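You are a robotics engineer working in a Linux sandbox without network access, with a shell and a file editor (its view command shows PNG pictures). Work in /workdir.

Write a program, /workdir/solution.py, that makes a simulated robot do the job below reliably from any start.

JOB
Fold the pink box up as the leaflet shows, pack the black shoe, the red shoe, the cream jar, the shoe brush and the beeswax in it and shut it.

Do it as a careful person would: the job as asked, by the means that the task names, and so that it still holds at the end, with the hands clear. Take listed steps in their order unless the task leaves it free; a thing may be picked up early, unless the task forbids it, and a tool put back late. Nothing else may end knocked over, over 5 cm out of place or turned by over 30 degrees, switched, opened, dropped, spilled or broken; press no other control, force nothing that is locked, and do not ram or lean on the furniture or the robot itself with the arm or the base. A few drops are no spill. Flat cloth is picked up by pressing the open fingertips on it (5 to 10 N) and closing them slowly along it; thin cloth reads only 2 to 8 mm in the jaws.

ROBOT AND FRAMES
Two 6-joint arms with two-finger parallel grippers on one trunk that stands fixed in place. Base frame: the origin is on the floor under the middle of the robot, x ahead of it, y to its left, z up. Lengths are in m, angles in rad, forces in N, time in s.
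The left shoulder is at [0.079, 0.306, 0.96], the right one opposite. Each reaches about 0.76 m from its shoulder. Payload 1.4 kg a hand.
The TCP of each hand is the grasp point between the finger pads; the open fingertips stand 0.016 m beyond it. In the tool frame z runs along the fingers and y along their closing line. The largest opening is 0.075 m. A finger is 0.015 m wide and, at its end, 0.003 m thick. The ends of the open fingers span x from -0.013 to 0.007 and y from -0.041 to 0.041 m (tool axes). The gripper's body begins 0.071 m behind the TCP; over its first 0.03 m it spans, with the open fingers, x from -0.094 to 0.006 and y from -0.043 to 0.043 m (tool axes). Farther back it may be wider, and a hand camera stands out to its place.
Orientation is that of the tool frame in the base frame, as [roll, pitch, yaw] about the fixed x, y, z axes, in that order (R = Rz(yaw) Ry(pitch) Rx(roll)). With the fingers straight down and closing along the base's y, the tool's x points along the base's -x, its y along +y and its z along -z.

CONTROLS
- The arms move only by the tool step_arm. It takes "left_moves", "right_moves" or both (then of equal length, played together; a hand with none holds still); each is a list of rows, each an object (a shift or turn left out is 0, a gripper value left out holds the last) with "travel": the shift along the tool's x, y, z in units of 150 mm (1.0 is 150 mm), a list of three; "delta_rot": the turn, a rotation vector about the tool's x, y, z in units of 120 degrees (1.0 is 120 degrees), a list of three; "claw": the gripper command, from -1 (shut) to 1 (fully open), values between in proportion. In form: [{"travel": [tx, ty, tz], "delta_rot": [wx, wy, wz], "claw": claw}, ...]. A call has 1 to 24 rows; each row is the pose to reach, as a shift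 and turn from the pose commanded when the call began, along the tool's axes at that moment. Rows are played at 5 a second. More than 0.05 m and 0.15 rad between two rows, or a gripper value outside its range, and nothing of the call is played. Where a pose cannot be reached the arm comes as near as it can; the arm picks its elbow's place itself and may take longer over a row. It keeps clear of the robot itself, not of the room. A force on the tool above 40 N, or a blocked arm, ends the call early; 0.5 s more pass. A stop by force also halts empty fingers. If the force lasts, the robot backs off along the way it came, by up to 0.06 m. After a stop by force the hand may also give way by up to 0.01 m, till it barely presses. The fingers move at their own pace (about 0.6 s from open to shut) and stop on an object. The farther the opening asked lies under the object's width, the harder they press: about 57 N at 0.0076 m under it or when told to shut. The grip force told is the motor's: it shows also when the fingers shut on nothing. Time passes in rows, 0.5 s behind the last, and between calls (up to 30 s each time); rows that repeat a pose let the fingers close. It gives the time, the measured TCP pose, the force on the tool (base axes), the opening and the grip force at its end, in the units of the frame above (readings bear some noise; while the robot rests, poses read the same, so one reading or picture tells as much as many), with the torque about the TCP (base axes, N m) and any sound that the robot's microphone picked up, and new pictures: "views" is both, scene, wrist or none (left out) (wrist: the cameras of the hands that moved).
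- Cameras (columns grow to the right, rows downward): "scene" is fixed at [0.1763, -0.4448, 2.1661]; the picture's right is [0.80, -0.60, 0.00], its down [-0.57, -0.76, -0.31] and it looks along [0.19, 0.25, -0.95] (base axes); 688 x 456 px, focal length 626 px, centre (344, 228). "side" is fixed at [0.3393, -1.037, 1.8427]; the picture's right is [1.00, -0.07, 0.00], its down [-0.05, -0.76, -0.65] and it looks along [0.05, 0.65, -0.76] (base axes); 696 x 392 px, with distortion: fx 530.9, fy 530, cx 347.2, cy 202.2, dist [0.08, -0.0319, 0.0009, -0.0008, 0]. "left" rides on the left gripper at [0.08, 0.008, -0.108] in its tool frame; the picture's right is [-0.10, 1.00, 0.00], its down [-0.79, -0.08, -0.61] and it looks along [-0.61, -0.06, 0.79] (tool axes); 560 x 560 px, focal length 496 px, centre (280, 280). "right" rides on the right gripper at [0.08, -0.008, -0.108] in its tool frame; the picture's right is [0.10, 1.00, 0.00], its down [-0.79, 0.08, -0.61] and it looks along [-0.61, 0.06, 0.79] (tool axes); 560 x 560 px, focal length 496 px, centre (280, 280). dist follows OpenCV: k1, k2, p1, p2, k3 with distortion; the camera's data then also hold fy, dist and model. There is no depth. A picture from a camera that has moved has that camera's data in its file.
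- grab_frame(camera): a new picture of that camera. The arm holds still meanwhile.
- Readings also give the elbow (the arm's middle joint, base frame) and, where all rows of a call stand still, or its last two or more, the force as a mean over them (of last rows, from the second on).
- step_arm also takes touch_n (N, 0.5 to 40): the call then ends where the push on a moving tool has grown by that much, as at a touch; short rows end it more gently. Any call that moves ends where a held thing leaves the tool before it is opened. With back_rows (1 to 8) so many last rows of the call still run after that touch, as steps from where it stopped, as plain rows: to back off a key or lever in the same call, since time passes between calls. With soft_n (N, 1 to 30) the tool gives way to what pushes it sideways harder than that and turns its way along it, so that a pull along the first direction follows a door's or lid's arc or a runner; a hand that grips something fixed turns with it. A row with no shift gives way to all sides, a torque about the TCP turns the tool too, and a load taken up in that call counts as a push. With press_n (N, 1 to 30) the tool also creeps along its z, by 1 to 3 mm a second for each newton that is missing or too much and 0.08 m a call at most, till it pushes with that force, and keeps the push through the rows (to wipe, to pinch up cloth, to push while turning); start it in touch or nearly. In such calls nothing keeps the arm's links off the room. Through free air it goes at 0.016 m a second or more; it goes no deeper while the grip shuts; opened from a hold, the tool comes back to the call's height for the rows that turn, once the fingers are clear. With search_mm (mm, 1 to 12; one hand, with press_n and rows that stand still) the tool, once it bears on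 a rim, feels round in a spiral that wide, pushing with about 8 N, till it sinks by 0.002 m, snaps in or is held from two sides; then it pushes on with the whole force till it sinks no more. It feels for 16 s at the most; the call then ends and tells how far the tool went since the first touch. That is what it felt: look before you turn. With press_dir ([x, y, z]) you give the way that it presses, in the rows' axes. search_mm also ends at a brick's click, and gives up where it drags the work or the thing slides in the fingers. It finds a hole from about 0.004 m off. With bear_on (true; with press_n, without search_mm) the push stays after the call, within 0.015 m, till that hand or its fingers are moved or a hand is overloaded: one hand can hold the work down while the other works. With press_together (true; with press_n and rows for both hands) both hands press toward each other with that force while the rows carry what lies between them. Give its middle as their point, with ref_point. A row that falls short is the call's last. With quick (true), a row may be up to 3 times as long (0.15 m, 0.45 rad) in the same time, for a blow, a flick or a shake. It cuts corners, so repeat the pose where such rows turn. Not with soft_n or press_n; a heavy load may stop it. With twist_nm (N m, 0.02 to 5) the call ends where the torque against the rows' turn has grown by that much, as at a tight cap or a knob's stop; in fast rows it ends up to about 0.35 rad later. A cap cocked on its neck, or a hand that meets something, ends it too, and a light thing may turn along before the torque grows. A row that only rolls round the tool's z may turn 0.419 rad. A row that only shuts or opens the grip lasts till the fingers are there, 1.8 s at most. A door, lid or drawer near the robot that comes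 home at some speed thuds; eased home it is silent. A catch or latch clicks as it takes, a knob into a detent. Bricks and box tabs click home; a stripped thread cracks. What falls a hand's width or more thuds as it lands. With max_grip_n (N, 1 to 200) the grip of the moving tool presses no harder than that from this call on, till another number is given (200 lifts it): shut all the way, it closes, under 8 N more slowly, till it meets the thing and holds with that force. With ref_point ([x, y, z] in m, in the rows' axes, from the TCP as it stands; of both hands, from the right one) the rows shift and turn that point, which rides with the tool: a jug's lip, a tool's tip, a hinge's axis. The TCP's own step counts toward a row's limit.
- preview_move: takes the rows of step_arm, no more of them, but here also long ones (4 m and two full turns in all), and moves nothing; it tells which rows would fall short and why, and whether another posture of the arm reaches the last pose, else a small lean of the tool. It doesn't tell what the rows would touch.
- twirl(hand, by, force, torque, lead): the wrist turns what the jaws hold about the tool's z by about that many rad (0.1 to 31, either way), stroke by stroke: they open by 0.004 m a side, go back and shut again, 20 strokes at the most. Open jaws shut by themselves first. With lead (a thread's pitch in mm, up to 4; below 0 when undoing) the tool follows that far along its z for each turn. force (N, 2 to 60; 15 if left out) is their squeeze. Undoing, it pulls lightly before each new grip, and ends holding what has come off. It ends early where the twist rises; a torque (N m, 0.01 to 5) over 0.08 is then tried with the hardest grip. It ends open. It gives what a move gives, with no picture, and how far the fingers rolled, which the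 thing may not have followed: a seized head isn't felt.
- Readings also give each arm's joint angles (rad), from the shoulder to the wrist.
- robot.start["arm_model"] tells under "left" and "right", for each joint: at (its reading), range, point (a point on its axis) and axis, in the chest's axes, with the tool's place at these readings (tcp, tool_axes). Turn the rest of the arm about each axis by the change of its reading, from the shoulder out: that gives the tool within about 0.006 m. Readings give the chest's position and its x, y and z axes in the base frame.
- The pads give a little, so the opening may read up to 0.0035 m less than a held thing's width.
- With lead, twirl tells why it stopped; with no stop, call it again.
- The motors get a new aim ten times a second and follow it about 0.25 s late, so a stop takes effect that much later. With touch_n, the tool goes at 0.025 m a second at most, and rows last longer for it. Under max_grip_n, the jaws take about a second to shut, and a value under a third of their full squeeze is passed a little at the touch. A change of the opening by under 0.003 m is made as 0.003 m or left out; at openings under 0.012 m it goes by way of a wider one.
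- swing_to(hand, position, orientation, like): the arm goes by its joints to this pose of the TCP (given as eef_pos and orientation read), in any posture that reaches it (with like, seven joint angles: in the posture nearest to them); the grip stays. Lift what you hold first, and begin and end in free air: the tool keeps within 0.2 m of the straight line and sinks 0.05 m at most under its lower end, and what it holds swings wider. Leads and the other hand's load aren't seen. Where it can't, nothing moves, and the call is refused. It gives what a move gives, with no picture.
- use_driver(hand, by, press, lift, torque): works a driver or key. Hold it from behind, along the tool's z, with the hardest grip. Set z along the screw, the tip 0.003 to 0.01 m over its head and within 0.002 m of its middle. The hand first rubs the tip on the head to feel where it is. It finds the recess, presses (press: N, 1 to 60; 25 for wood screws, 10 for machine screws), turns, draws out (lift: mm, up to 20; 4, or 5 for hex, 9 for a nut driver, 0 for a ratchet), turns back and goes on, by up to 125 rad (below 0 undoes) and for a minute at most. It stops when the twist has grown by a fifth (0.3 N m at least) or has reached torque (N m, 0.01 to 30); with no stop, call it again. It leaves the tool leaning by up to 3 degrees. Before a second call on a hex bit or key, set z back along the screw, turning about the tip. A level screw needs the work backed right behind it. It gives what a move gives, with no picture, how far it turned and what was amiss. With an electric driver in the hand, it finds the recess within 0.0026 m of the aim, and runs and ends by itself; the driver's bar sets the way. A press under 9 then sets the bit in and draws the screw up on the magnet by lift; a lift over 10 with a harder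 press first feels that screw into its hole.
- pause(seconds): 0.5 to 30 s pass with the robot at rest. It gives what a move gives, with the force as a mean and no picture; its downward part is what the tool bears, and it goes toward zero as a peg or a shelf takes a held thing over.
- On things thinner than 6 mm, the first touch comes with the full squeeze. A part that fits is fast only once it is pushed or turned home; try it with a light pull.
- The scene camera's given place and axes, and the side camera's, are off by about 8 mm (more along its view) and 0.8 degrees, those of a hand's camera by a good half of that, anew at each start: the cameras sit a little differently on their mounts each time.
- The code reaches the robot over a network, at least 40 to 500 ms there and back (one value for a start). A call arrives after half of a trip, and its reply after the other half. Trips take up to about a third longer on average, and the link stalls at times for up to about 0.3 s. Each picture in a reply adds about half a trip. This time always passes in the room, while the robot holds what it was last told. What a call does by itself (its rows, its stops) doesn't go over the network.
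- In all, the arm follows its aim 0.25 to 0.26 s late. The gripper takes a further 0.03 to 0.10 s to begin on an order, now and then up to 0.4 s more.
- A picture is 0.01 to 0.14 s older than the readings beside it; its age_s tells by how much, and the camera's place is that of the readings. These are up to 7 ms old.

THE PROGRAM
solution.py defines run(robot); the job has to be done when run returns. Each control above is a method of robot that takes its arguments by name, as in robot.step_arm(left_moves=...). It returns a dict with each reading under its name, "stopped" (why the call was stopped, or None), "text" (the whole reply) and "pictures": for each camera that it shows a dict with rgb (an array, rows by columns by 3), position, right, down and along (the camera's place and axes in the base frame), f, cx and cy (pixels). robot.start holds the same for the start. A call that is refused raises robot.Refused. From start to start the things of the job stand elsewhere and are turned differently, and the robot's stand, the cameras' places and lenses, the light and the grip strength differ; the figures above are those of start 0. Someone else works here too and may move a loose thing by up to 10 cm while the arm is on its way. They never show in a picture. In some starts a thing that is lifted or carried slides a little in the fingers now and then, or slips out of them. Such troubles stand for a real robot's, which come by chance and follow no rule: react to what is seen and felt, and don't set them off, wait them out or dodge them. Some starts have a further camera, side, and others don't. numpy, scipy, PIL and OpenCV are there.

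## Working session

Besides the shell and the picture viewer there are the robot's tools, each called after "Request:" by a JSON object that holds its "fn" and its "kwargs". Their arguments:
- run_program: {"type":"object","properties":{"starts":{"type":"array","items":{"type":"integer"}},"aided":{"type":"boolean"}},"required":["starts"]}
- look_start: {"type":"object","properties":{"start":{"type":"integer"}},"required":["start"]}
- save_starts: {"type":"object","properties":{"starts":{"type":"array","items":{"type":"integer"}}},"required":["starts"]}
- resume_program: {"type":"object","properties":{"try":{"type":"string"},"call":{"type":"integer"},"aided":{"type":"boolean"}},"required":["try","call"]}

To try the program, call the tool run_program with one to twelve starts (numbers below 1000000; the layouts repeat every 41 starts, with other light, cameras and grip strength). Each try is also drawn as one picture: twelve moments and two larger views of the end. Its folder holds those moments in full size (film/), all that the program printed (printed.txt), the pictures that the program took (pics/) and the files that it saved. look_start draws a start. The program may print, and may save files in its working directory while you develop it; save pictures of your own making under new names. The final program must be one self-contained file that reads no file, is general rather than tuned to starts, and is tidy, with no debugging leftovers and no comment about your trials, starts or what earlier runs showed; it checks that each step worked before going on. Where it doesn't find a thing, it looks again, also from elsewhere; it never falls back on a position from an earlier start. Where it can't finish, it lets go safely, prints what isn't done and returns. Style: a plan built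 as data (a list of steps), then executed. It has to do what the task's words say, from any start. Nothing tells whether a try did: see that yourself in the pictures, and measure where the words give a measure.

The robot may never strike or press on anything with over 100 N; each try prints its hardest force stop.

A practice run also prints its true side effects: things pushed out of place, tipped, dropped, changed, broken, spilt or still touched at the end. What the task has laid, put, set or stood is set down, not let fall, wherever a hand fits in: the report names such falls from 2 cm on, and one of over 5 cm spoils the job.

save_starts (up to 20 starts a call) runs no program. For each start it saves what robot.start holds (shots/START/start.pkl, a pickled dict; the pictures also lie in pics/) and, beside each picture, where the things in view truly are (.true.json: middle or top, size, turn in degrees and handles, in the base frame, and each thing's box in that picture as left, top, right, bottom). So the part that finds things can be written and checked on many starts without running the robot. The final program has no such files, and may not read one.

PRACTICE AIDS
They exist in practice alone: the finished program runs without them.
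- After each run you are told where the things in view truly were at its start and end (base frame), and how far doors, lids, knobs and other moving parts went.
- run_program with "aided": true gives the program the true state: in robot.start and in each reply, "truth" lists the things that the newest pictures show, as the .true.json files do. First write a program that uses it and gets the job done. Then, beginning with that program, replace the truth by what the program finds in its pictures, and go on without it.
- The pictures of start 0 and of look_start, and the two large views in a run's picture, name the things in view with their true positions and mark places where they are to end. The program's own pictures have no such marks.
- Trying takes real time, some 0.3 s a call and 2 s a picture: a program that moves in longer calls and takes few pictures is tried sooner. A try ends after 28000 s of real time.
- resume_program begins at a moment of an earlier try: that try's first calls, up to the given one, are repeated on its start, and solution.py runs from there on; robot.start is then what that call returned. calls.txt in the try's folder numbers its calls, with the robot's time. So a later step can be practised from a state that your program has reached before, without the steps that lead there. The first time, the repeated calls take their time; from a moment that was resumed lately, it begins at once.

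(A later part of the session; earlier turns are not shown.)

```bash
cd /workdir; grep -v "^    see" runs/106_start91/log.txt | sed -n '76,125p' | cut -c1-190 | sed -E "s/missing.*//" | grep -v "^CHECK" | head -42; cat src/i_move.py
```

```text
  246 10 tip [40.5  3.4] P [-10.6   1.    4.3] g75.0/0 SL6 SR44
  247 14 tip [39.9  7.8] P [-10.9   0.1   3. ] g75.0/0 SL12 SR44
  248 18 tip [39.2  9.9] P [-10.7   0.4   4.3] g75.0/0 SL15 SR44
  249 22 tip [38.4 12.4] P [-10.8   0.3   4. ] g75.0/0 SL19 SR44
  250 26 tip [37.7 14.4] P [-10.7   0.7   4. ] g75.0/0 SL22 SR44
  251 30 tip [36.3 17. ] P [-10.8   0.6   3.1] g75.0/0 SL26 SR44
  260 anch tip [41.3 -1.2] P [-8.2 -0.3 -2.1] g75.0/1 SL8 SR44
  261 up tip [ 2.6 35.4] P [-4.1  1.1  1.5] g75.0/0 SL90 SR44
  survey [354.1 -74.9  36.2] SL44 SR46 | 355 -75 z741 yaw36 t0  
== station [354.1 -74.9  36.2] 0.04
== DO right side score 7 at [354.1 -74.9  36.2] Clamp l{sense-1, along0, pitch-20}
  check ['left'] True [2.6 0.5]
  272 astride tip [16.1 16.6] P [-0.   0.1  0.1] g39.5/0 SR44
  273 clamped tip [ 2.2 24.1] P [ 0.3  0.1 -1. ] g2.0/58 SR74
  squeezed 3.2
  squeezed 3.0
  squeezed 2.5
  278 over tip [-21.3   8.9] P [ 1.2  0.9 -2.4] g2.0/58 SR150 FR-37 BR-38
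  280 rel tip [ 6.  76.8] P [-0.  -0.   0.2] g24.0/0 SR85 FR-18 BR-18
  survey [358.4 -76.7  36.6] SL44 SR87 FR-15 BR-15 | 360 -77 z741 yaw37 t0  
Setback: there is no place for the box at which the arms can go on
  survey [358.9 -77.4  36.6] SL44 SR88 FR-15 BR-16 | 360 -77 z741 yaw37 t0  
Setback: there is no place for the box at which the arms can go on
  survey [358.9 -77.5  36.6] SL45 SR88 FR-16 BR-16 | 360 -77 z741 yaw37 t0  
Setback: there is no place for the box at which the arms can go on
  survey [358.9 -77.5  36.6] SL45 SR88 FR-16 BR-17 | 360 -77 z741 yaw37 t0  
Setback: there is no place for the box at which the arms can go on
  survey [359.  -77.5  36.6] SL45 SR88 FR-16 BR-17 | 360 -77 z741 yaw37 t0  
Setback: there is no place for the box at which the arms can go on
  survey [358.8 -77.4  36.6] SL45 SR88 FR-16 BR-17 | 360 -77 z741 yaw37 t0  
Setback: there is no place for the box at which the arms can go on
  survey [358.8 -77.4  36.6] SL45 SR88 FR-16 BR-17 | 360 -77 z741 yaw37 t0  
Setback: there is no place for the box at which the arms can go on
  survey [358.7 -77.4  36.6] SL45 SR88 FR-16 BR-17 | 360 -77 z741 yaw37 t0  
Setback: there is no place for the box at which the arms can go on
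  survey [358.7 -77.4  36.6] SL45 SR88 FR-16 BR-17 | 360 -77 z741 yaw37 t0  
Not done: fold up the sides; fold the four ears in; fold the front wall up, over and into its slots; raise the back wall with the lid; fold the lid's wings in; fold the lid's flap in; pack t
# ---------------------------------------------------------------- moving the box

def glide(stops):
    """The box's poses, at most 20 mm and 5 degrees apart, on the straight ways between places."""
    stops = np.array(stops)
    legs = [np.linspace(a, b, int(max(length((b - a)[:2]) / 20, abs(b - a)[2] / 5)) + 2)[1:] for a, b in zip(stops, stops[1:])]
    return box_at(*np.concatenate([stops[:1], *legs]).T)


def box_room(cell, boxes):
    """The room that the box has at some poses: to the fixtures, to the robot, and before it tips off the table."""
    points = apply(boxes, surface(cell.world.angles(), lowest=0)[::2])
    rooms = [cKDTree(cell.fixtures).query(points, distance_upper_bound=40)[0] - 5, distance_to(BEAM, points), points[..., 0] - 70,
             cell.inside_table(apply(boxes, [(0, 0, 0), (0, 55, 0)])) - 30]
    return np.min([room.min(-1) for room in rooms], 0)


class Routes:
    """The ways on which the box has room to go from where it is: straight, or by a spot on which it is turned."""

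    def __init__(self, cell):
        self.cell, self.start, self.spans = cell, place_of(cell.world.box()), {}
        self.least = min(10, box_room(cell, cell.world.box()) - 2)

    def clear(self, boxes):
        return box_room(self.cell, boxes) >= self.least

    def span(self, spot):
        """The least and the greatest turn that the box can make on a spot."""
        if spot not in self.spans:
            self.spans[spot] = 1, -1
            if self.clear(glide([self.start, (*spot, self.start[2])])).all():
                clear = self.clear(box_at(*spot, self.start[2] + np.arange(0, 361, 6)))
                self.spans[spot] = 6 - 6 * np.cumprod(clear[::-1]).sum(), 6 * np.cumprod(clear).sum() - 6
        return self.spans[spot]

    def to(self, goal):
        """The box's poses on the shortest way to a goal, if there is one."""
        start, goal, options = self.start, place_of(goal), []
        turn = wrap(goal[2] - start[2])
        for turn in (turn, turn - np.copysign(360, turn)):
            options += [(turn, None)] + [(turn, spot) for spot in itertools.product(range(300, 501, 25), range(-160, 241, 40))]

        def stops(turn, spot):
            return np.array([start] + ([(*spot, start[2]), (*spot, start[2] + turn)] if spot else []) + [(*goal[:2], start[2] + turn)])

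        for turn, spot in sorted(options, key=lambda option: length(np.diff(stops(*option), axis=0) * (1, 1, 4)).sum()):
            if spot is None or self.span(spot)[0] <= turn <= self.span(spot)[1]:
                if self.clear(glide(stops(turn, spot)[-2:])).all():
                    return glide(stops(turn, spot))


class Press:
    """Shut fingertips that press on a spot of the flat blank and take it along."""

    FORCE, DRAG = 9.0, 0.4
    SPOTS = [(panel.format(end), (sign * x, y)) for sign, end in zip((-1, 1), ENDS) for panel, x, y in (
        ("inner wall", 100, -140), ("front wall", 105, -91), ("{} front ear", 142, -94), ("{} back ear", 142, 88),
        ("back wall", 105, 88), ("{} wing", 133, 175), ("lid", 95, 130), ("lid", 95, 215), ("lid flap", 85, 252))]

    def __init__(self, arm, spot, lean):
        self.arm, self.spot, self.lean = arm, np.array([*spot, CARD]), lean

    def at(self, box, height=0.0, way=None):
        """Over the spot, or pressing on it and dragging it some way."""
        point, end = apply(box, self.spot) + (0, 0, height), np.array([-FINGER_END * np.sign(self.lean), 0, TIP])
        force = (0, 0, 0) if way is None else self.FORCE * (self.DRAG * unit(way) - (0, 0, 1))
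        return Pose(shift(*point) @ upright(self.arm.hand, point, self.lean) @ shift(*-end), 0.0, force, end)

    def along(self, boxes):
        return [self.at(box, 0, way) for box, way in zip(boxes, np.gradient(apply(boxes, self.spot), axis=0))]


def best_slide(cell, boxes):
    """The two presses that can take the blank farthest through a row of poses, and how many poses that is."""
    angles, options = cell.world.angles(), {}
    flat = [spot for panel, spot in Press.SPOTS if apply(unfold(np.eye(4), angles)[panel], (*spot, 0))[2] < 1.5]
    for hand, arm in cell.arms.items():
        presses = [Press(arm, spot, lean) for spot in flat for lean in (0, 15, 30)]
        poses = stack([stack([press.at(boxes[0], 60), *press.along(boxes)]) for press in presses])
        room, filled = sweep(arm, poses, cell.fixtures)
        room[:, 1:] = np.minimum(room[:, 1:], hand_clearance(inverse(boxes) @ poses.tool[:, 1:], poses.gap[:, 1:], surface(angles)))
        options[hand] = list(zip(presses, np.minimum.accumulate(room, 1), filled))
    pairs = []
    for (this, this_room, these), (that, that_room, those) in itertools.product(*options.values()):
        span, room = length(this.spot - that.spot), np.minimum(this_room, that_room)
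        if span > 150 and room[2] > 5:
            cost = max(300 - span, 0) / 15 + (this.lean + that.lean) / 10
            pairs.append(((room > 5).sum() - 1, min(room[room > 5][-1], 12) - cost, [this, that], these, those))
    best = (1, 0, None)
    for count, score, presses, these, those in sorted(pairs, key=lambda pair: pair[:2], reverse=True):
        if count > best[0]:
            clear = np.minimum.accumulate(between(these, those)) > 12
            best = max(best, (min(count, clear.sum() - 1), score, presses), key=lambda option: option[:2])
    return best[0], best[2]


def slide(cell, presses, boxes):
    def move(poses, **options):
        cell.move({press.arm: poses(press) for press in presses}, **options)

    park(cell)
    for press in presses:
        travel(press.arm, press.at(boxes[0], 60))
    check_box(cell, HANDS)
    move(lambda press: [press.at(boxes[0], 8)], step=20)
    move(lambda press: [press.at(boxes[0]), press.at(boxes[0], 0, np.zeros(3)), press.along(boxes)[0]], step=6)
    move(lambda press: press.along(boxes)[1:], step=11)
    cell.world.set_box(boxes[-1], 8, 3)
    move(lambda press: [press.at(boxes[-1], 0, np.zeros(3)), press.at(boxes[-1]), Pose(raised(press.arm, press.at(boxes[-1]).tool, 60))], step=12)


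def best_pinch(cell, boxes, ways):
    best = (1, -np.inf, None)
    for arm in cell.arms.values():
        rooms = dict(zip(ways.ways, ways.room))
        for count, box in enumerate(boxes, 1):
            rooms = {way: min(room, rooms[way]) for way, room, _ in ways.open_to(arm, box, cell.fixtures) if way in rooms and room > 5}
            if not rooms:
                break
            way = max(rooms, key=lambda way: rooms[way] - way.cost)
            best = max(best, (count, rooms[way] - way.cost, way.given(arm, boxes[0])), key=lambda option: option[:2])
    return best[0], best[2]


def best_carry(cell, boxes):
    """How far through a row of poses a pinch can take the box, and that pinch. The latched front wall is the best handle."""
    angles = cell.world.angles()
    sides = [f"{end} side" for end in ENDS if angles[f"{end} side"] > 75]
    points = np.r_[surface(angles, sides + FRONT), cell.contents()]
    if angles["inner wall"] > 80:
        count, pinch = best_pinch(cell, boxes, Ways(front_pinches(-95, -50, 0, 50, 95), points))
        if count >= min(len(boxes), 3):
            return count, pinch
    walls = [crease_frame(angles, name) @ ry(4) @ shift(y=y, z=30 if cell.packed else 23) @ rz(90) for name in sides for y in (-35, 0, 35)]
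    return best_pinch(cell, boxes, Ways(pinches(walls, CARD), points))


def carry(cell, pinch, boxes):
    with in_place(cell, pinch) as arm:
        take_hold(pinch)
        start = inverse(cell.world.box())
        arm.move(*[pinch.at(0, 1).moved(box @ start) for box in boxes[1:]], step=14, turn=5)
        arm.settle(1.5)
        pinch.frame = boxes[-1]
        cell.world.set_box(boxes[-1], 6, 2)
        let_go(pinch)


def bring_box(cell, goal):
    """Take the box to a goal leg by leg: by a wall if one stands, else by pressing on it."""
    for _ in range(8):
        if (apart(cell.world.box(), goal) < (10, 4)).all():
            return
        boxes = Routes(cell).to(goal)
        expect(boxes is not None, "the box has no way to where it should go")
        walled = any(cell.world.angle(f"{end} side") > 75 for end in ENDS)
        count, means = (best_carry if walled else best_slide)(cell, boxes)
        expect(count > 1, "the hands cannot move the box on")
        print("== leg", place_of(boxes[0]), place_of(boxes[count - 1]), count, "of", len(boxes), means.arm.hand if walled else [(p.spot[:2], p.lean) for p in means])  #D
        start, leg = inverse(boxes[0]), boxes[:count]
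        poses = [means.at(0).moved(box @ start) for box in leg] if walled else [pose for press in means for pose in press.along(leg)]
        if not make_room(cell, Space(cell, boxes, poses)):
            (carry if walled else slide)(cell, means, leg)
        survey(cell)
    raise Stuck("the box does not get to where it should go")
```

View /workdir/runs/106_start91/film.png

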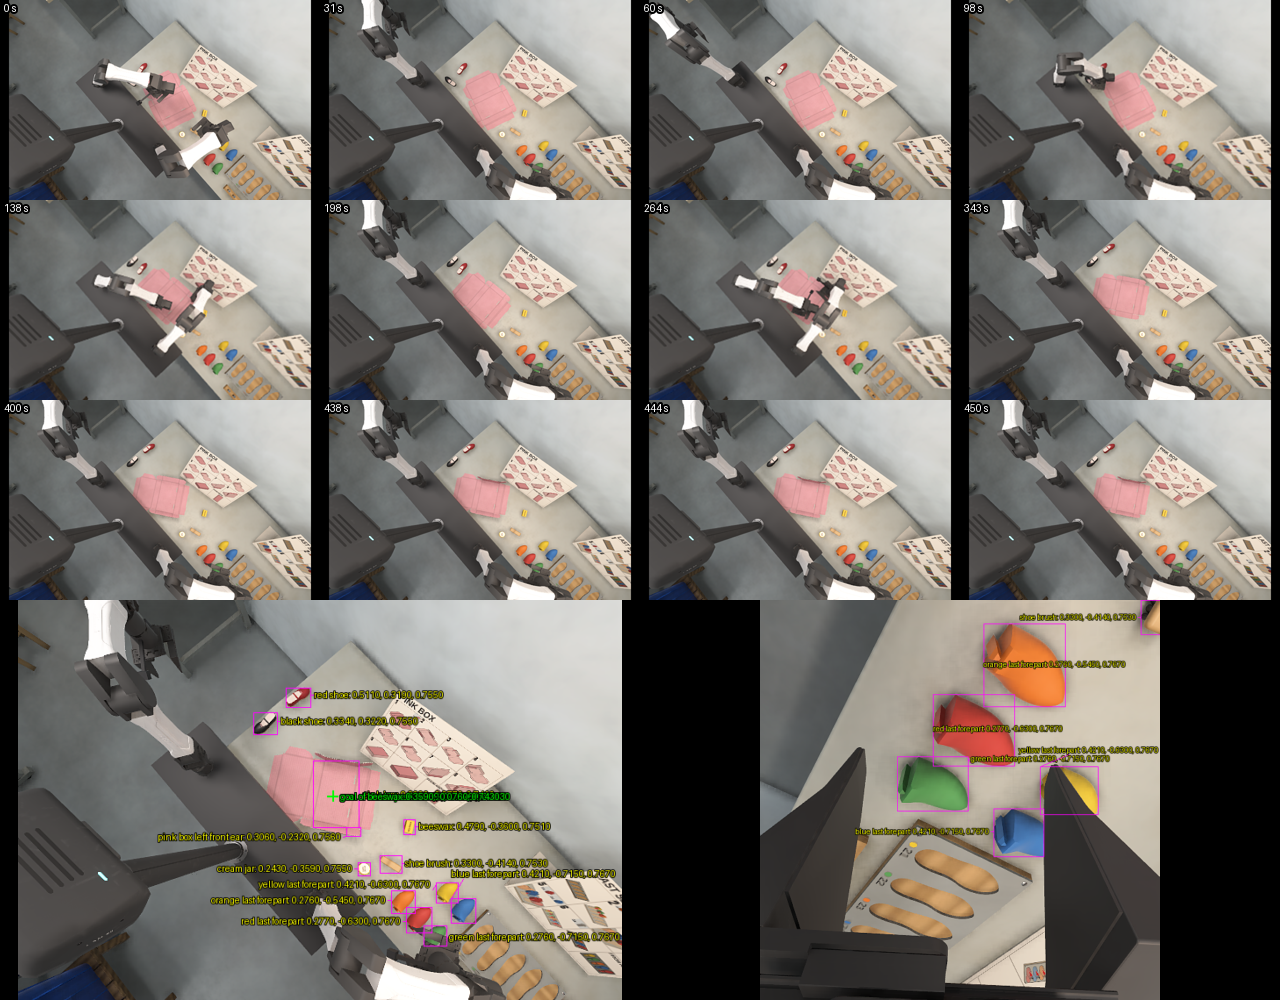

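```bash
cd /workdir; cat dryrun.py | head -70; ls runs/106_start91/ck*
```

```text
# python3 dryrun.py N [N...]: the whole plan against an ideal robot, with the surroundings seen in saved start N
import json, pickle, sys, time, os, traceback
src = ''.join(open('/workdir/src/' + f).read() for f in sorted(os.listdir('/workdir/src')) if f.endswith('.py')) + open('/workdir/dev.py').read()
open('/tmp/dry_src.py', 'w').write(src); exec(compile(src, '/tmp/dry_src.py', 'exec'))
verbose = os.environ.get('V')
class R:
    class Refused(Exception): pass
_rp = Arm.read_pose
Arm.read_pose = lambda s: forward(s.hand, s.plan(s.goal)[0]) if hasattr(s, 'trim') else _rp(s)
Arm.gap = lambda s: max(s.goal.gap, 2) if hasattr(s, 'trim') else 75
Arm.push = lambda s: s.goal.force
Arm.resume0 = Arm.resume
def _res(s):
    if not hasattr(s, 'trim'): s.resume0()
Arm.resume = _res
def fake(s, name, **a):
    DEV.calls += 1; s.clicks += 2 * (a.get('max_grip_n') == 15)
    for k in ('left_moves', 'right_moves'):
        last = np.eye(4)
        for m in a.get(k, []):
            p = nudge(np.r_[np.array(m['travel'])*150, np.array(m['delta_rot'])*120]); d = inverse(last) @ p; last = p
            if not (np.linalg.norm(d[:3,3]) < 50 and np.linalg.norm(turn_of(d)) < 8.59): LOG.append('ROW TOO LONG %s %s %s' % (d[:3,3], turn_of(d), [f.name for f in traceback.extract_stack()[-6:-1]]))
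    return dict(stopped=None, text='')
Cell.call = fake
LOG = []
def print(*a):
    if not str(a[0]).startswith((' ', 'CHECK')): LOG.append(' '.join(map(str, a)))
def truth_world(cell, n):
    T = {t['name']: t for t in json.load(open(f'/workdir/shots/{n}/pics/000_scene.true.json'))['things']}
    cell.near_edge, cell.left_edge, leaf, _ = pickle.load(open('/workdir/v/layouts.pkl', 'rb'))[int(n) if int(n) != 37 else 1]
    b = T['pink box inside']; cell.world.state[:3] = b['top'][0] * 1000, b['top'][1] * 1000, b['yaw']
    lasts = [(cell.near_edge + x, cell.left_edge + y) for x in (135, 280) for y in (-902, -990, -1075)]
    cell.fixtures = np.concatenate([apply(box_at(*leaf), LEAFLET)] + [apply(box_at(*l, 0), grid(range(-40, 41, 10), range(-24, 25, 8), (2, 28, 55))) for l in (lasts[:3] + lasts[4:])])
    for k in THINGS:
        t = T[k]; cell.things[k] = box_at(*(np.array(t['centre'][:2]) * 1000), t['yaw'] + (0 if t['size'][0] >= t['size'][1] else 90))
    cell.look = lambda c: None
def survey(cell, surroundings=False):
    if not len(cell.fixtures):
        truth_world(cell, R.n)
        LOG.append('near %.0f left %.0f box %s %s' % (cell.near_edge, cell.left_edge, cell.world.state[:3], {n[:3]: np.round(place_of(p)).astype(int).tolist() for n, p in cell.things.items()}))
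    park(cell); take_stock(cell)
def calibrate(cell, hand):
    for p in calibration_views(cell, hand, 14)[:7]: travel(cell.arms[hand], p)
    cell.arms[hand].calibrated = True
check_box = show = checkpoint = lambda *a: None
Sweep.feel_lid0 = Sweep.feel_lid
Sweep.feel_lid = lambda s, lean=45: (s.feel_lid0()[0] - 0.19 * length(s.arm.push()), s.feel_lid0()[1])
_shut = shut_lid
def _s(cell, *a):
    _shut(cell, *a); cell.world.set_angle('lid', 90, 1); cell.world.set_angle('back wall', 90, 1)
PLAN[-1][2][0].act = _s
find_box = lambda *a: None
World.card_share = lambda *a: 1
look_for = lambda cell, view, name, expected: expected
def expect(c, t):
    if not c and any(k in t for k in ('no place', 'no way', 'cannot')): raise Stuck(t)
_withdraw = withdraw
def withdraw(cell):
    e = sys.exc_info()[2]
    if e: LOG.append('      at ' + ' '.join('%s:%d' % (f.name, f.lineno) for f in traceback.extract_tb(e)[2:]))
    for a in cell.arms.values(): a.load = None
    _withdraw(cell)
for n in sys.argv[1:] if __name__ == '__main__' else ():
    R.n = n; R.start = pickle.load(open(f'/workdir/shots/{n}/start.pkl', 'rb')); LOG.clear(); DEV.calls = DEV.stage = 0
    t = time.time()
    try: run(R())
    except Exception: LOG.append(traceback.format_exc())
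    open(f'/workdir/v/dry_{n}.txt', 'w').write('\n'.join(LOG) + '\n')
    if verbose: _print('\n'.join(LOG))
    sc = [int(l.split('score ')[1].split()[0]) for l in LOG if l.startswith('== DO')]
runs/106_start91/ck_0077.pkl
runs/106_start91/ck_0147.pkl
runs/106_start91/ck_0196.pkl
runs/106_start91/ck_0267.pkl
runs/106_start91/ck_0283.pkl
runs/106_start91/ck_0284.pkl
runs/106_start91/ck_0285.pkl
runs/106_start91/ck_0286.pkl
runs/106_start91/ck_0287.pkl
runs/106_start91/ck_0288.pkl
runs/106_start91/ck_0289.pkl
runs/106_start91/ck_0290.pkl
```

```bash
cd /workdir; cat > ck.py <<'E'
from vdev import *
class R:
    class Refused(Exception): pass
    start=pickle.load(open('/workdir/shots/0/start.pkl','rb'))
def load(run,start,call):
    d=pickle.load(open(f'runs/{run:03d}_start{start}/ck_{call:04d}.pkl','rb')); cell=Cell(R); cell.world.__dict__.update(d['world']); cell.__dict__.update(d['extra'])
    for h,a in d['arms'].items():
        g=Pose(None); g.__dict__.update(a['goal']); cell.arms[h].__dict__.update(a,goal=g)
    return cell
def open_steps(cell):
    for title,adv,steps in PLAN[1:]:
        o=[s for s in steps if not s.done(cell)]
        if o: return o
E
python3 - <<'E'
from ck import *
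cell=load(106,91,283); steps=open_steps(cell); print([s.name for s in steps], cell.near_edge, cell.left_edge, cell.fixtures[:,0].min(), cell.world.state[:3], box_room(cell,cell.world.box()))
print('leaflet foot', cell.fixtures[:16*22][:,0].min())
pl=steps[0].planner(cell); routes=Routes(cell); print('least',routes.least)
P=grid(range(280,521,20),range(-180,241,30),range(-180,180,15)); B=box_at(*P.T); room=box_room(cell,B)
out=[]
for p,b,r in zip(P,B,room):
    if r>3:
        s,w=pl(b,0)
        if w: out.append((s,r,p,routes.to(b) is not None))
out.sort(key=lambda o:-o[0]); print(len(out),(room>3).sum())
for o in [o for o in out if o[3]][:12]: print('%.1f %.0f'%o[:2],o[2],o[3])
print('--')
for o in [o for o in out if not o[3]][:6]: print('%.1f %.0f'%o[:2],o[2],o[3])
E
```

```text
['left side'] 155.0 353.0 230.0 [358.4 -76.7  36.6] 16.284670706150884
leaflet foot 543.3660685956647
least 10
211 992
0.2 12 [ 340. -180.   45.] True
--
13.7 12 [ 280.  -30. -135.] False
13.7 23 [ 280.    0. -150.] False
13.7 6 [ 280.    0. -135.] False
13.7 23 [ 280.   30. -150.] False
13.7 13 [ 280.   60. -150.] False
13.7 9 [ 280.   60. -135.] False
```

```bash
cd /workdir; grep -n "BEAM" src/a_geom.py; python3 - <<'E'
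from ed import *
sub('i_move.py', "distance_to(BEAM, points), points[..., 0] - 70,\n", "distance_to(BEAM, points),\n             length(points[..., :2]) - COLUMN, ")
sub('i_move.py', "             cell.inside_table(apply(boxes, [(0, 0, 0), (0, 55, 0)])) - 30]", "cell.inside_table(apply(boxes, [(0, 0, 0), (0, 55, 0)])) - 30]")
sub('i_move.py', "itertools.product(range(300, 501, 25), range(-160, 241, 40))", "itertools.product(range(250, 501, 25), range(-240, 241, 40))")
E
sed -n 10,17p src/i_move.py
```

```text
219:BEAM = np.array([(-100, -430, 806), (162, 430, 870)])           # it carries the arms
220:ROUND_BEAM = BEAM + [(0, 0, -24), (4, 0, 0)]                    # what the arms keep out of
def box_room(cell, boxes):
    """The room that the box has at some poses: to the fixtures, to the robot, and before it tips off the table."""
    points = apply(boxes, surface(cell.world.angles(), lowest=0)[::2])
    rooms = [cKDTree(cell.fixtures).query(points, distance_upper_bound=40)[0] - 5, distance_to(BEAM, points),
             length(points[..., :2]) - COLUMN, cell.inside_table(apply(boxes, [(0, 0, 0), (0, 55, 0)])) - 30]
    return np.min([room.min(-1) for room in rooms], 0)
```

```bash
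cd /workdir; ls shots/*/pics/000_side.png | head -20 | tr '\n' ' '; python3 - <<'E'
from vdev import *
import glob
fs=sorted(glob.glob('shots/*/pics/000_side.png'))[:4]
mont([cv2.imread(f)[...,::-1] for f in fs],2)
E
```

```text
shots/0/pics/000_side.png shots/1/pics/000_side.png shots/10/pics/000_side.png shots/11/pics/000_side.png shots/12/pics/000_side.png shots/13/pics/000_side.png shots/14/pics/000_side.png shots/15/pics/000_side.png shots/16/pics/000_side.png shots/17/pics/000_side.png shots/18/pics/000_side.png shots/19/pics/000_side.png shots/2/pics/000_side.png shots/20/pics/000_side.png shots/21/pics/000_side.png shots/22/pics/000_side.png shots/23/pics/000_side.png shots/24/pics/000_side.png shots/25/pics/000_side.png shots/26/pics/000_side.png 
```

View /workdir/v/a.png

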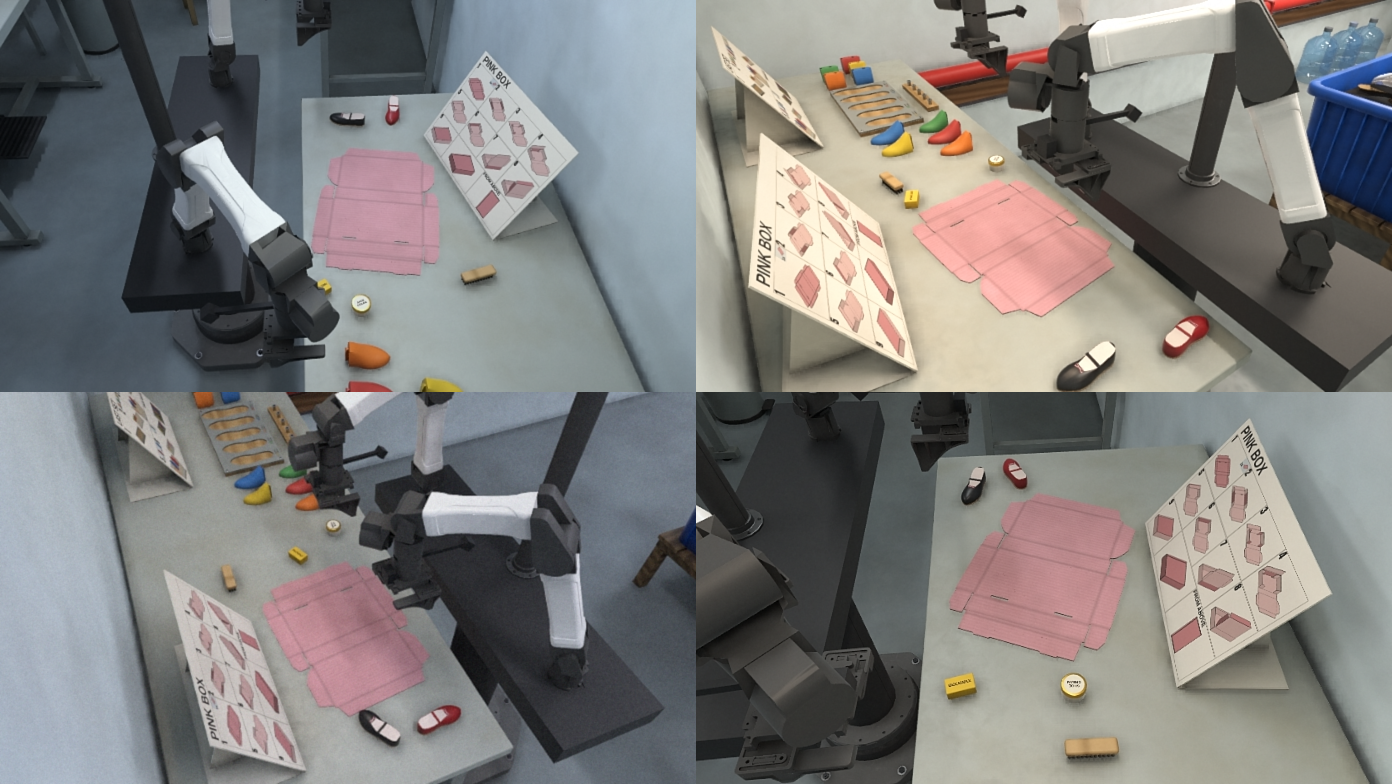

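```bash
cd /workdir; python3 - <<'E'
from ed import *
sub('a_geom.py', "ROUND_BEAM = BEAM", "COLUMN = 78.0                                                   # the radius of what the beam stands on\nROUND_BEAM = BEAM")
E
python3 - <<'E'
from ck import *
import time
cell=load(106,91,283); steps=open_steps(cell)
pl=steps[0].planner(cell); routes=Routes(cell); print('least',routes.least)
t=time.time()
P=grid(range(260,521,20),range(-240,241,30),range(-180,180,15)); B=box_at(*P.T); room=box_room(cell,B)
out=[]
for p,b,r in zip(P,B,room):
    if r>10:
        s,w=pl(b,0)
        if w: out.append([s,r,p,b])
print(time.time()-t)
out.sort(key=lambda o:-o[0]); print(len(out),(room>10).sum())
n=0
for o in out:
    rt=routes.to(o[3])
    if rt is not None:
        n+=1
        if n<10: print('%.1f %.0f'%tuple(o[:2]),o[2],len(rt),place_of(rt[len(rt)//2]), best_carry(cell,rt)[0])
print(n,time.time()-t)
print({k:v for k,v in routes.spans.items() if v[1]>20})
E
```

```text
least 10
2.480703353881836
308 1127
13.7 23 [260. -90. 150.] 35 [ 350.  -160.    95.8] 22
13.7 23 [260. -60. 150.] 36 [ 350.  -160.   100.7] 22
13.7 23 [260. -30. 150.] 37 [ 350.  -160.   100.7] 22
13.7 12 [ 260.    0. -150.] 54 [ 325.  -200.   135.7] 21
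13.7 23 [ 260.   30. -150.] 55 [ 325.  -200.   135.7] 21
13.7 23 [ 260.   60. -150.] 57 [ 325.  -200.   140.6] 21
13.7 14 [ 260.   90. -150.] 58 [ 325.  -200.   145.6] 21
13.7 35 [ 280. -240.   90.] 23 [ 325. -200.   56.] 21
13.7 25 [ 280. -240.  120.] 29 [ 325. -200.   71.] 21
248 6.586692810058594
{(350, -160): (np.int64(-42), np.int64(168)), (325, -200): (np.int64(-54), np.int64(180)), (350, -200): (np.int64(-42), np.int64(168)), (325, -240): (np.int64(-54), np.int64(102)), (350, -240): (np.int64(-42), np.int64(102))}
```

```bash
cd /workdir; python3 - <<'E'
from ed import *
sub('k_run.py', """    consider([here] + with_room(grid(range(300, 501, 40), range(-120, 121, 60), range(-180, 180, 30))))
""", """    consider([here] + with_room(grid(range(300, 501, 40), range(-120, 121, 60), range(-180, 180, 30))))
    if best[0] < 0.35:
        consider(with_room(grid(range(260, 521, 20), range(-240, 241, 40), range(-180, 180, 15))))
""")
E
(./alldry.sh > /dev/null 2>&1 &) ; F='s/ (FL|FR|BL|BR|FW|WT|IW|SL|SR|WL|WR|FLAP)-?[0-9]+//g'; grep -v "^    see" runs/106_start109/log.txt | grep -B12 "did not come down" | sed -E "$F" | cut -c1-150 | grep -v "^CHECK\|aside\|survey"; echo; grep -v "^    see" runs/106_start120/log.txt | grep -B12 "did not come down" | sed -E "$F" | cut -c1-150 | grep -v "^CHECK\|aside\|survey"
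```

```text
  594 hold miss [-0.8 -0.5 -0.4] P [0.2 0.2 0. ] g8.6/56 BW32
== DO red shoe score 15 at [502.8  -5.3  15.4] Grasp l{}(0, -30, 0) c7 Grasp l{}(0, -30, 0) c6
  look red shoe 0.67 [-1.  0.  2.] 65
  605 astride miss [-1.1  0.3  0.9] P [ 0.5 -0.2 -1.6] g74.8/0 BW32
  606 gripped miss [-1.4 -0.9 -1.8] P [-1.2  0.3  2.4] g39.2/16 BW32
  look red shoe 0.21 [-8.  10.  20.8] 31
  615 down miss [3.4 0.7 8.4] P [ 0.6 -0.2 -2.1] g39.2/16 BW32
  look red shoe 0.41 [  0.  -10.  -18.8] 31
  619 down miss [-0.4  0.9  0.3] P [-0.2 -0.3 -0.2] g39.2/16 BW32
  look red shoe 0.57 [ 0.  0. -2.] 52
Setback: the red shoe did not come down to its place
== DO red shoe score 15 at [503.   -5.7  15.4] Grasp l{}(0, -30, 0) c7 Grasp l{}(0, -30, 0) c6
  look red shoe 0.68 [-1.  1.  2.] 64
  634 astride miss [-0.7 -1.1  1.2] P [ 0.4 -0.2 -1.5] g75.0/0 BW32
  635 gripped miss [-2.  -0.8 -1.1] P [-0.1  0.1  0.6] g37.8/16 BW32
  look red shoe 0.20 [-5.   8.  20.3] 31
  644 down miss [ 3.6 -3.5  8.3] P [ 0.4 -0.  -2. ] g35.8/15 BW32
  look red shoe 0.40 [  2.  -10.  -19.2] 31
  649 down miss [5.5 0.9 5.7] P [ 1.4 -0.6 -4.4] g35.6/16 BW32
  look red shoe 0.63 [ 8. -1.  0.] 52
Setback: the red shoe did not come down to its place

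== DO shoe brush score 12 at [440.1 -99.6 148.7] Grasp r{}(0, -45, 0) c12 Grasp r{}(0, -45, 0) c8
  look shoe brush 0.80 [-4.  2.  2.] 47
  760 astride miss [-0.2 -0.2 -1.2] P [-0.2 -0.1  0.4] g55.7/0 BW31
  761 gripped miss [ 0.6 -0.5 -1.1] P [-0.5  0.1  0.6] g27.9/17 BW31
  look shoe brush 0.23 [-26.  -10.   -6.2] 16
  768 down miss [16.2 -6.2 12.3] P [-2.  0. -2.] g27.9/16 BW31
  look shoe brush 0.39 [ 3.  -5.  15.1] 16
  776 down miss [2.6 0.4 4. ] P [ 1.  -0.3 -0.9] g27.7/20 BW31
  look shoe brush 0.88 [0. 4. 4.] 40
Setback: the shoe brush did not come down to its place
```

```bash
cd /workdir; ls runs/106_start109 | grep "view_06[0-4]" | tr '\n' ' '; ls runs/106_start120 | grep "view_07[5-8]" | tr '\n' ' '; python3 - <<'E'
from lk import *
I=[]
import glob
for s,lo,hi,name in ((109,607,614,'red shoe'),(109,636,643,'red shoe'),(120,762,767,'shoe brush')):
    for f in sorted(glob.glob(f'runs/106_start{s}/view_*.pkl')):
        c=int(f[-8:-4])
        if lo<=c<=hi:
            v,W,d=saved_view(f); I.append(overlay(v,W)[::-1,::-1]); print(s,c,{k:place_of(box_at(0,0,0)@p) for k,p in d['packed'].items()}, {k:(d['truth'][k]['centre'],d['truth'][k]['yaw'],d['truth'][k]['tilt']) for k in (name,'pink box')})
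mont(I,3,size=(460,460))
E
```

```text
view_0600.pkl view_0602.pkl view_0614.pkl view_0618.pkl view_0622.pkl view_0629.pkl view_0631.pkl view_0643.pkl view_0648.pkl view_0751.pkl view_0754.pkl view_0756.pkl view_0767.pkl view_0775.pkl view_0779.pkl view_0786.pkl view_0788.pkl 109 614 {'cream jar': array([-80.1, -20.5,   0.5]), 'beeswax': array([-38.2, -20.2,  91.5])} {'red shoe': ([0.533, 0.042, 0.802], -76.0, 12), 'pink box': ([0.492, 0.003, 0.741], 16.0, 0)}
109 643 {'cream jar': array([-80.1, -20.5,   0.5]), 'beeswax': array([-38.2, -20.2,  91.5])} {'red shoe': ([0.537, 0.041, 0.806], -72.0, 11), 'pink box': ([0.492, 0.003, 0.741], 16.0, 0)}
120 767 {'red shoe': array([ 44.2,  31.9, 179.4]), 'cream jar': array([-83.4, -19.7,   0.4]), 'beeswax': array([-37.6, -21.6,  95.4])} {'shoe brush': ([0.354, -0.402, 0.793], -90.0, 24), 'pink box': ([0.44, -0.101, 0.741], 148.0, 0)}
```

View /workdir/v/a.png

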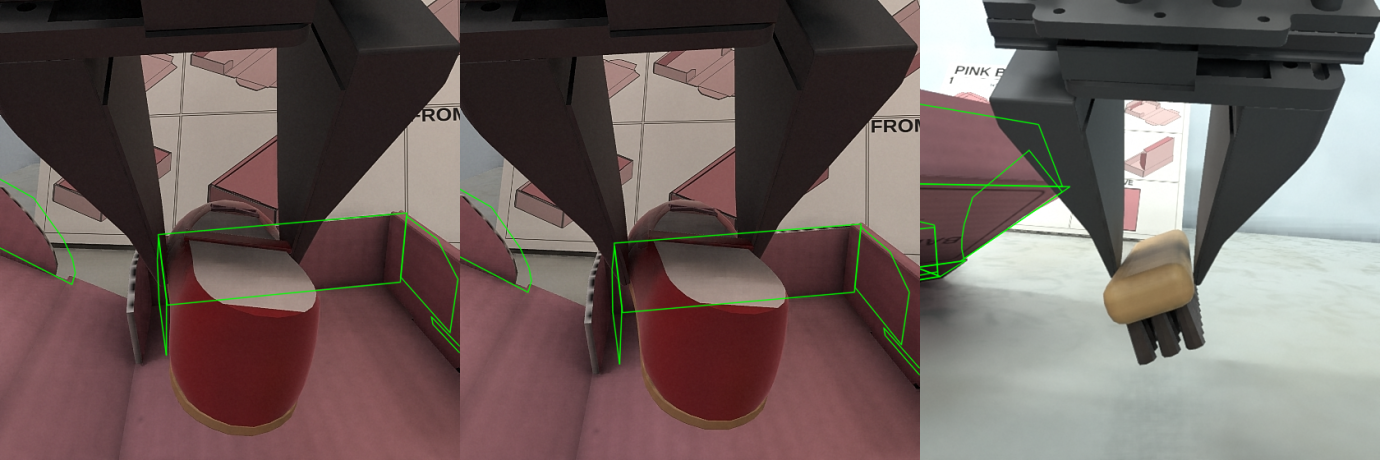

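```bash
cd /workdir; grep -h " hooked miss" runs/10[3-6]_*/log.txt | sed -E 's/ (FL|FR|BL|BR|FW|WT|IW|SL|SR|WL|WR|FLAP)-?[0-9]+//g' | cut -c1-100; echo; grep -h " 36 miss" runs/10[3-6]_*/log.txt | sed -E 's/ (FL|FR|BL|BR|FW|WT|IW|SL|SR|FLAP)-?[0-9]+//g' | cut -c1-100; sed -n '/^def raise_lid_ways/,$p' src/g_fold.py; sed -n '/^class LidStroke/,/^def raise_lid_ways/p' src/g_fold.py
```

```text
  746 hooked miss [ 0.5  2.3 -3.5] P [-0.   0.5 -3.5] g50 BW91 LID12
  724 hooked miss [ 0.4  0.2 -1.2] P [ 0.1 -1.2 -4.7] g50 BW91 LID11
  769 hooked miss [ -4.2  -0.9 -10.8] P [-0.2  0.  -0.6] g50 BW55 LID57
  807 hooked miss [-1.8 -1.2 -9.3] P [-0.1  0.1 -0.3] g50 BW55 LID56
  833 hooked miss [-2.1 -1.4 -8.4] P [ 0.1 -0.  -0.8] g50 BW55 LID56
  876 hooked miss [-1.3 -2.2 -8.9] P [-0.2  0.1 -0.5] g50 BW55 LID56
  904 hooked miss [ -2.8  -0.9 -10.9] P [0.  0.  0.5] g50 BW55 LID57
  945 hooked miss [-2.1 -1.9 -9. ] P [-0.4 -0.  -0.3] g50 BW55 LID57
  977 hooked miss [-3.  -0.8 -7.3] P [-0.2  0.  -1.3] g50 BW55 LID56
  1020 hooked miss [-2.7 -1.1 -8.8] P [-0.1  0.3 -0.8] g50 BW55 LID56
  752 hooked miss [ 1.3  0.9 -1.4] P [-0.4  1.1 -4.4] g50 BW91 LID11
  728 hooked miss [-3.5  0.4 -4.3] P [ 0.3  0.3 -3.2] g50 BW91 LID13
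  774 hooked miss [-2.7  0.2 -8.5] P [ 0.1  0.1 -1.1] g50 BW54 LID56
  821 hooked miss [ -3.3   1.7 -10.7] P [-0.2 -0.  -0.4] g50 BW55 LID57
  851 hooked miss [ -3.4   1.3 -10.2] P [-0.1  0.  -0.7] g50 BW55 LID57
  893 hooked miss [ -2.8  -0.9 -10.4] P [-0.4 -0.2 -0.4] g50 BW54 LID57
  923 hooked miss [ -4.2   0.9 -10.9] P [-0.  -0.2 -0.3] g50 BW55 LID57
  964 hooked miss [-3.2  0.3 -9.6] P [-0.1 -0.3 -0.2] g50 BW54 LID57
  992 hooked miss [ -3.8   0.6 -11. ] P [-0.1 -0.   0.5] g50 BW55 LID57
  1032 hooked miss [-1.8  0.3 -7.3] P [-0.   0.1 -0.8] g50 BW54 LID56
  733 hooked miss [-2.1 -0.7 -2.5] P [ 0.  -0.6 -4.1] g50 BW91 LID11
  792 hooked miss [ -6.   -3.3 -12.4] P [-0.1  0.1 -0.7] g50 BW56 LID57
  820 hooked miss [ -4.8  -3.1 -11.5] P [-0.1 -0.1 -1. ] g50 BW56 LID57
  866 hooked miss [ -6.   -2.4 -12.2] P [-0.3  0.2 -0.5] g50 BW56 LID57
  893 hooked miss [ -5.8  -1.8 -13.4] P [-0.4  0.2  0.1] g50 BW56 LID57
  937 hooked miss [ -3.1  -3.8 -10.7] P [-0.2  0.  -0.3] g50 BW55 LID57
  966 hooked miss [ -3.   -1.  -10.5] P [-0.1 -0.1 -0.4] g50 BW55 LID56
  1006 hooked miss [-1.6 -0.  -8.6] P [ 0.1 -0.2 -0.5] g50 BW55 LID56
  704 hooked miss [-1.2  1.5  0.4] P [ 0.3  0.1 -5.6] g50 BW91 LID11
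  679 hooked miss [ 1.1  0.4 -2.3] P [ 0.1  0.6 -4.1] g50 BW91 LID13
  788 hooked miss [ -1.4   1.1 -10.3] P [-0.2  0.1  0.5] g50 BW37 LID22
  826 hooked miss [-0.3  0.6 -5.3] P [-0.3  0.5 -2.8] g50 BW74 LID34
  634 hooked miss [ 2.   1.1 -1.5] P [ 0.1  0.5 -4.5] g49.7/0 BW91 LID12
  797 hooked miss [-2.9  1.8 -6.1] P [ 0.  -0.7 -2.4] g49.8/0 BW91 LID13
  826 hooked miss [ 1.4  0.1 -1.6] P [-0.4 -0.6 -4.5] g49.8/0 BW91 LID12
  615 hooked miss [-1.5 -2.4 -4.7] P [ 0.3 -0.1 -2.9] g49.7/0 BW91 LID13
  905 hooked miss [ 1.6  0.3 -1.2] P [ 0.3  0.6 -4.6] g49.6/0 BW91 LID12
  653 hooked miss [ 1.2  1.3 -1.7] P [ 0.3  0.7 -4.3] g50.0/0 BW91 LID12
  913 hooked miss [ 1.9  1.1 -1.4] P [ 0.3  0.4 -4.8] g49.5/0 BW91 LID12
  778 hooked miss [-1.5  1.7 -3.5] P [ 0.2 -0.8 -3.5] g50.0/0 BW91 LID12

  750 36 miss [-3.3 -4.1  0.6] P [-0.2  0.2 -2.5] g50 BW91 LID53 WL87 WR88
  728 36 miss [-0.6  5.3 -0.6] P [-0.2 -0.6 -2.2] g50 BW91 LID54 WL87 WR86
  756 36 miss [-1.6 -4.5 -0.7] P [-0.3  0.2 -2.1] g50 BW91 LID54 WL87 WR87
  732 36 miss [-3.9 -5.6 -2.4] P [ 0.2  0.4 -1.4] g50 BW91 LID55 WL87 WR87
  737 36 miss [-2.5  4.6 -1.5] P [ 0.4 -0.5 -2. ] g50 BW91 LID55 WL88 WR88
  708 36 miss [-1.9 -8.  -4.3] P [-0.   1.1 -0.9] g50 BW91 LID56 WL88 WR88
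  683 36 miss [ -9.5 -12.8  17.6] P [ 1.1  1.8 -8. ] g49 BW91 LID44 WL87 WR86
  830 36 miss [ -0.9 -15.4  15.6] P [-0.4  1.7 -7.1] g50 BW91 LID44 WL87 WR80
  638 36 miss [-4.3 -4.6 -0.1] P [ 0.2  0.7 -2.3] g49.5/0 BW91 LID55 WL87 WR87
  830 36 miss [-0.3  4.6 -0.5] P [-0.4 -0.3 -2.3] g49.8/0 BW91 LID54 WL87 WR88
  619 36 miss [-6.3  3.4 -1.2] P [ 0.5 -0.1 -1.9] g49.7/0 BW91 LID55 WL87 WR88
  909 36 miss [-4.4 -4.1 -1.3] P [ 0.1  0.5 -1.9] g49.6/0 BW91 LID55 WL87 WR88
  657 36 miss [-4.3 -4.2  0.1] P [ 0.2  0.5 -2.3] g50.0/0 BW91 LID55 WL87 WR87
  917 36 miss [-3.4 -2.9  0.2] P [ 0.5  0.2 -2.7] g49.5/0 BW91 LID54 WL87 WR87
  782 36 miss [-3.2  6.4 -1.4] P [ 0.2 -0.2 -1.7] g50.0/0 BW91 LID55 WL87 WR87
def raise_lid_ways(angles, name):
    frame = crease_frame(angles, name)
    strokes = [LidStroke(frame, sense, pitch, along) for sense in (1, -1) for pitch in (-30, -15, 0, 15) for along in (-60, 0, 60)]
    return [(Ways(strokes, surface(angles, family(name))),
             Ways(front_pinches(-60, 0, 60, height=15), swept({**angles, "lid": 22}, name, 20, 45, 70, 86, without=FRONT)))]


def raise_lid(cell, name, stroke, hold):
    """The holding hand tips the box, so that the lid's edge comes off the table."""
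    with in_place(cell, stroke, hold) as arm:
        toe = hold.frame @ shift(y=-72.2)
        hold.arm.move(hold.at(0, 1).moved(toe @ rx(stroke.TILT) @ inverse(toe)), turn=2)
        show("tilt", hold)
        arm.move(*[stroke.beside(70)] * 2, stroke.beside(25))
        arm.settle(1.5)
        arm.move(stroke.beside(3), stroke.under(7), step=8)
        show("under", stroke)
        cell.world.set_angle(name, 0, 30)
        arm.move(*[stroke.under(angle) for angle in range(10, 35, 4)], step=10)
        show(34, stroke)
        expect(stroke.push()[0] < -0.7, "the fingers did not get under the lid")
        hold.arm.move(hold.at(0, 1), turn=2)
        arm.move(*[stroke.under(angle) for angle in np.arange(36, stroke.MOST + 1, 4)], step=16)
        show("top", stroke)
        cell.call("pause", seconds=3)
        arm.move(*[stroke.under(angle, 54) for angle in range(92, 41, -5)], step=20)
        arm.move(Pose(shift(z=50) @ arm.goal.tool))
        show("back", stroke)
        cell.world.set_angle(name, 42, 15)
        cell.world.set_angle("lid", 1, 2)
class LidStroke(Finger):
    """The back of the shut fingers goes under the edge of the lid's flap and raises lid and back wall."""

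    WIDTH, TILT, MOST = 201.5, 8.0, 96.0

    def beside(self, height):
        return self.at(self.WIDTH + 12, height, 30, 0.0)

    def under(self, angle, rest=0.0):
        """The edge lies on the fingers' back at an angle; rest is where the lid springs back to."""
        need, overlap = np.interp(angle, (rest, rest + 26, 100), (0, 260, 220)) / self.WIDTH, 20.0
        lean, slant = np.interp(angle, (20, 80), (30, 10)), max(angle, 35)
        x = self.WIDTH * cos(angle) + 6 - overlap * sin(lean)
        return self.at(x, self.WIDTH * sin(angle) - overlap * cos(lean), lean, 0.0, (-need * cos(90 - slant), need * sin(90 - slant)))

    def outline(self):
        return [self.beside(70), self.beside(3)] + [self.under(angle) for angle in (10, 35, 60, 80, self.MOST)]


def raise_lid_ways(angles, name):
```

```bash
cd /workdir; python3 - <<'E'
from ed import *
sub('j_shut.py', "sweep.arm.push()[2] < -2.5, \"the fingers did not hook", "arm.push()[2] < -1.8, \"the fingers did not hook")
sub('h_pack.py', "expect(place.miss()[2] < 7,", "expect(place.miss()[2] < 13,")
E
sleep 200; cat alldry.sh; cat v/alldry.txt | cut -c1-150
```

```text
#!/bin/bash
cd /workdir; export OMP_NUM_THREADS=1
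seq ${1:-0} ${2:-40} | xargs -P2 -I{} sh -c 'timeout 150 python3 dryrun.py {} || echo {} TIMEOUT' > v/alldry.txt
sort -n v/alldry.txt | sed 's/The box is folded, packed and shut./ok/' | cut -c1-150
1 The box is folded, packed and shut. | calls 425 cpu 23 legs 7 aside 1 setbacks 0 long 0 scores 20 18 14 14 22 18 20 16 13 22 13 13 19 22 13 15 18 13
0 The box is folded, packed and shut. | calls 447 cpu 30 legs 9 aside 4 setbacks 0 long 0 scores 21 15 14 14 22 20 19 16 17 22 13 13 17 18 20 12 13 18
2 The box is folded, packed and shut. | calls 465 cpu 26 legs 9 aside 3 setbacks 0 long 0 scores 20 17 14 14 22 22 19 17 14 22 13 13 19 22 19 13 13 15
3 The box is folded, packed and shut. | calls 501 cpu 34 legs 12 aside 11 setbacks 0 long 0 scores 22 22 14 14 22 22 20 17 17 22 13 13 17 20 19 13 12 
4 The box is folded, packed and shut. | calls 466 cpu 23 legs 10 aside 3 setbacks 0 long 0 scores 17 17 14 14 22 22 22 17 14 22 13 13 17 20 20 13 15 1
5 The box is folded, packed and shut. | calls 506 cpu 31 legs 11 aside 12 setbacks 0 long 0 scores 17 16 14 14 22 22 19 17 14 22 13 13 20 22 18 13 12 
6 The box is folded, packed and shut. | calls 465 cpu 34 legs 9 aside 10 setbacks 0 long 0 scores 20 14 12 14 22 22 20 17 17 22 13 13 16 18 18 14 12 1
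7 The box is folded, packed and shut. | calls 447 cpu 27 legs 8 aside 3 setbacks 0 long 0 scores 20 17 14 14 22 22 19 17 14 22 13 13 19 19 12 17 16 15
8 The box is folded, packed and shut. | calls 462 cpu 27 legs 9 aside 3 setbacks 0 long 0 scores 21 17 14 14 22 19 19 16 13 22 13 13 19 22 18 14 13 11
9 The box is folded, packed and shut. | calls 524 cpu 33 legs 12 aside 8 setbacks 1 long 0 scores 18 21 14 14 22 22 22 20 16 22 13 13 17 20 19 13 12 1
10 The box is folded, packed and shut. | calls 481 cpu 27 legs 10 aside 10 setbacks 0 long 0 scores 18 16 14 14 22 22 19 17 14 22 13 13 19 22 13 12 15
12 The box is folded, packed and shut. | calls 458 cpu 22 legs 9 aside 2 setbacks 0 long 0 scores 17 21 14 14 22 22 22 17 14 22 13 13 19 22 15 16 10 9
11 The box is folded, packed and shut. | calls 474 cpu 29 legs 11 aside 5 setbacks 0 long 0 scores 21 15 14 14 22 20 19 16 18 22 13 13 19 22 19 12 18 
14 The box is folded, packed and shut. | calls 425 cpu 23 legs 8 aside 0 setbacks 0 long 0 scores 17 21 14 14 22 22 22 17 14 22 13 13 19 22 15 13 13 1
13 The box is folded, packed and shut. | calls 475 cpu 30 legs 9 aside 12 setbacks 0 long 0 scores 22 22 14 14 22 22 17 22 14 22 13 13 16 18 17 15 12 
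15 The box is folded, packed and shut. | calls 453 cpu 27 legs 8 aside 7 setbacks 0 long 0 scores 22 20 14 14 22 19 22 17 14 22 13 13 19 17 15 15 13 1
16 The box is folded, packed and shut. | calls 450 cpu 30 legs 10 aside 2 setbacks 0 long 0 scores 17 17 14 14 22 22 19 17 14 22 13 13 19 22 19 17 13 
17 The box is folded, packed and shut. | calls 458 cpu 21 legs 9 aside 2 setbacks 0 long 0 scores 17 21 14 14 22 22 17 20 17 22 13 13 19 18 19 18 15 1
18 The box is folded, packed and shut. | calls 456 cpu 18 legs 9 aside 2 setbacks 0 long 0 scores 13 16 14 14 22 22 22 17 14 22 13 13 19 22 19 17 13 1
19 The box is folded, packed and shut. | calls 441 cpu 22 legs 8 aside 5 setbacks 0 long 0 scores 20 17 14 14 22 19 19 16 13 22 13 13 19 20 19 13 12 1
20 The box is folded, packed and shut. | calls 450 cpu 24 legs 10 aside 2 setbacks 0 long 0 scores 20 17 14 14 22 22 19 17 14 22 13 13 19 19 17 19 15 
```

```bash
cd /workdir; ./mk.sh empty.py && python3 -m pyflakes solution.py | head
```

```text
python3.13: No module named pyflakes
```

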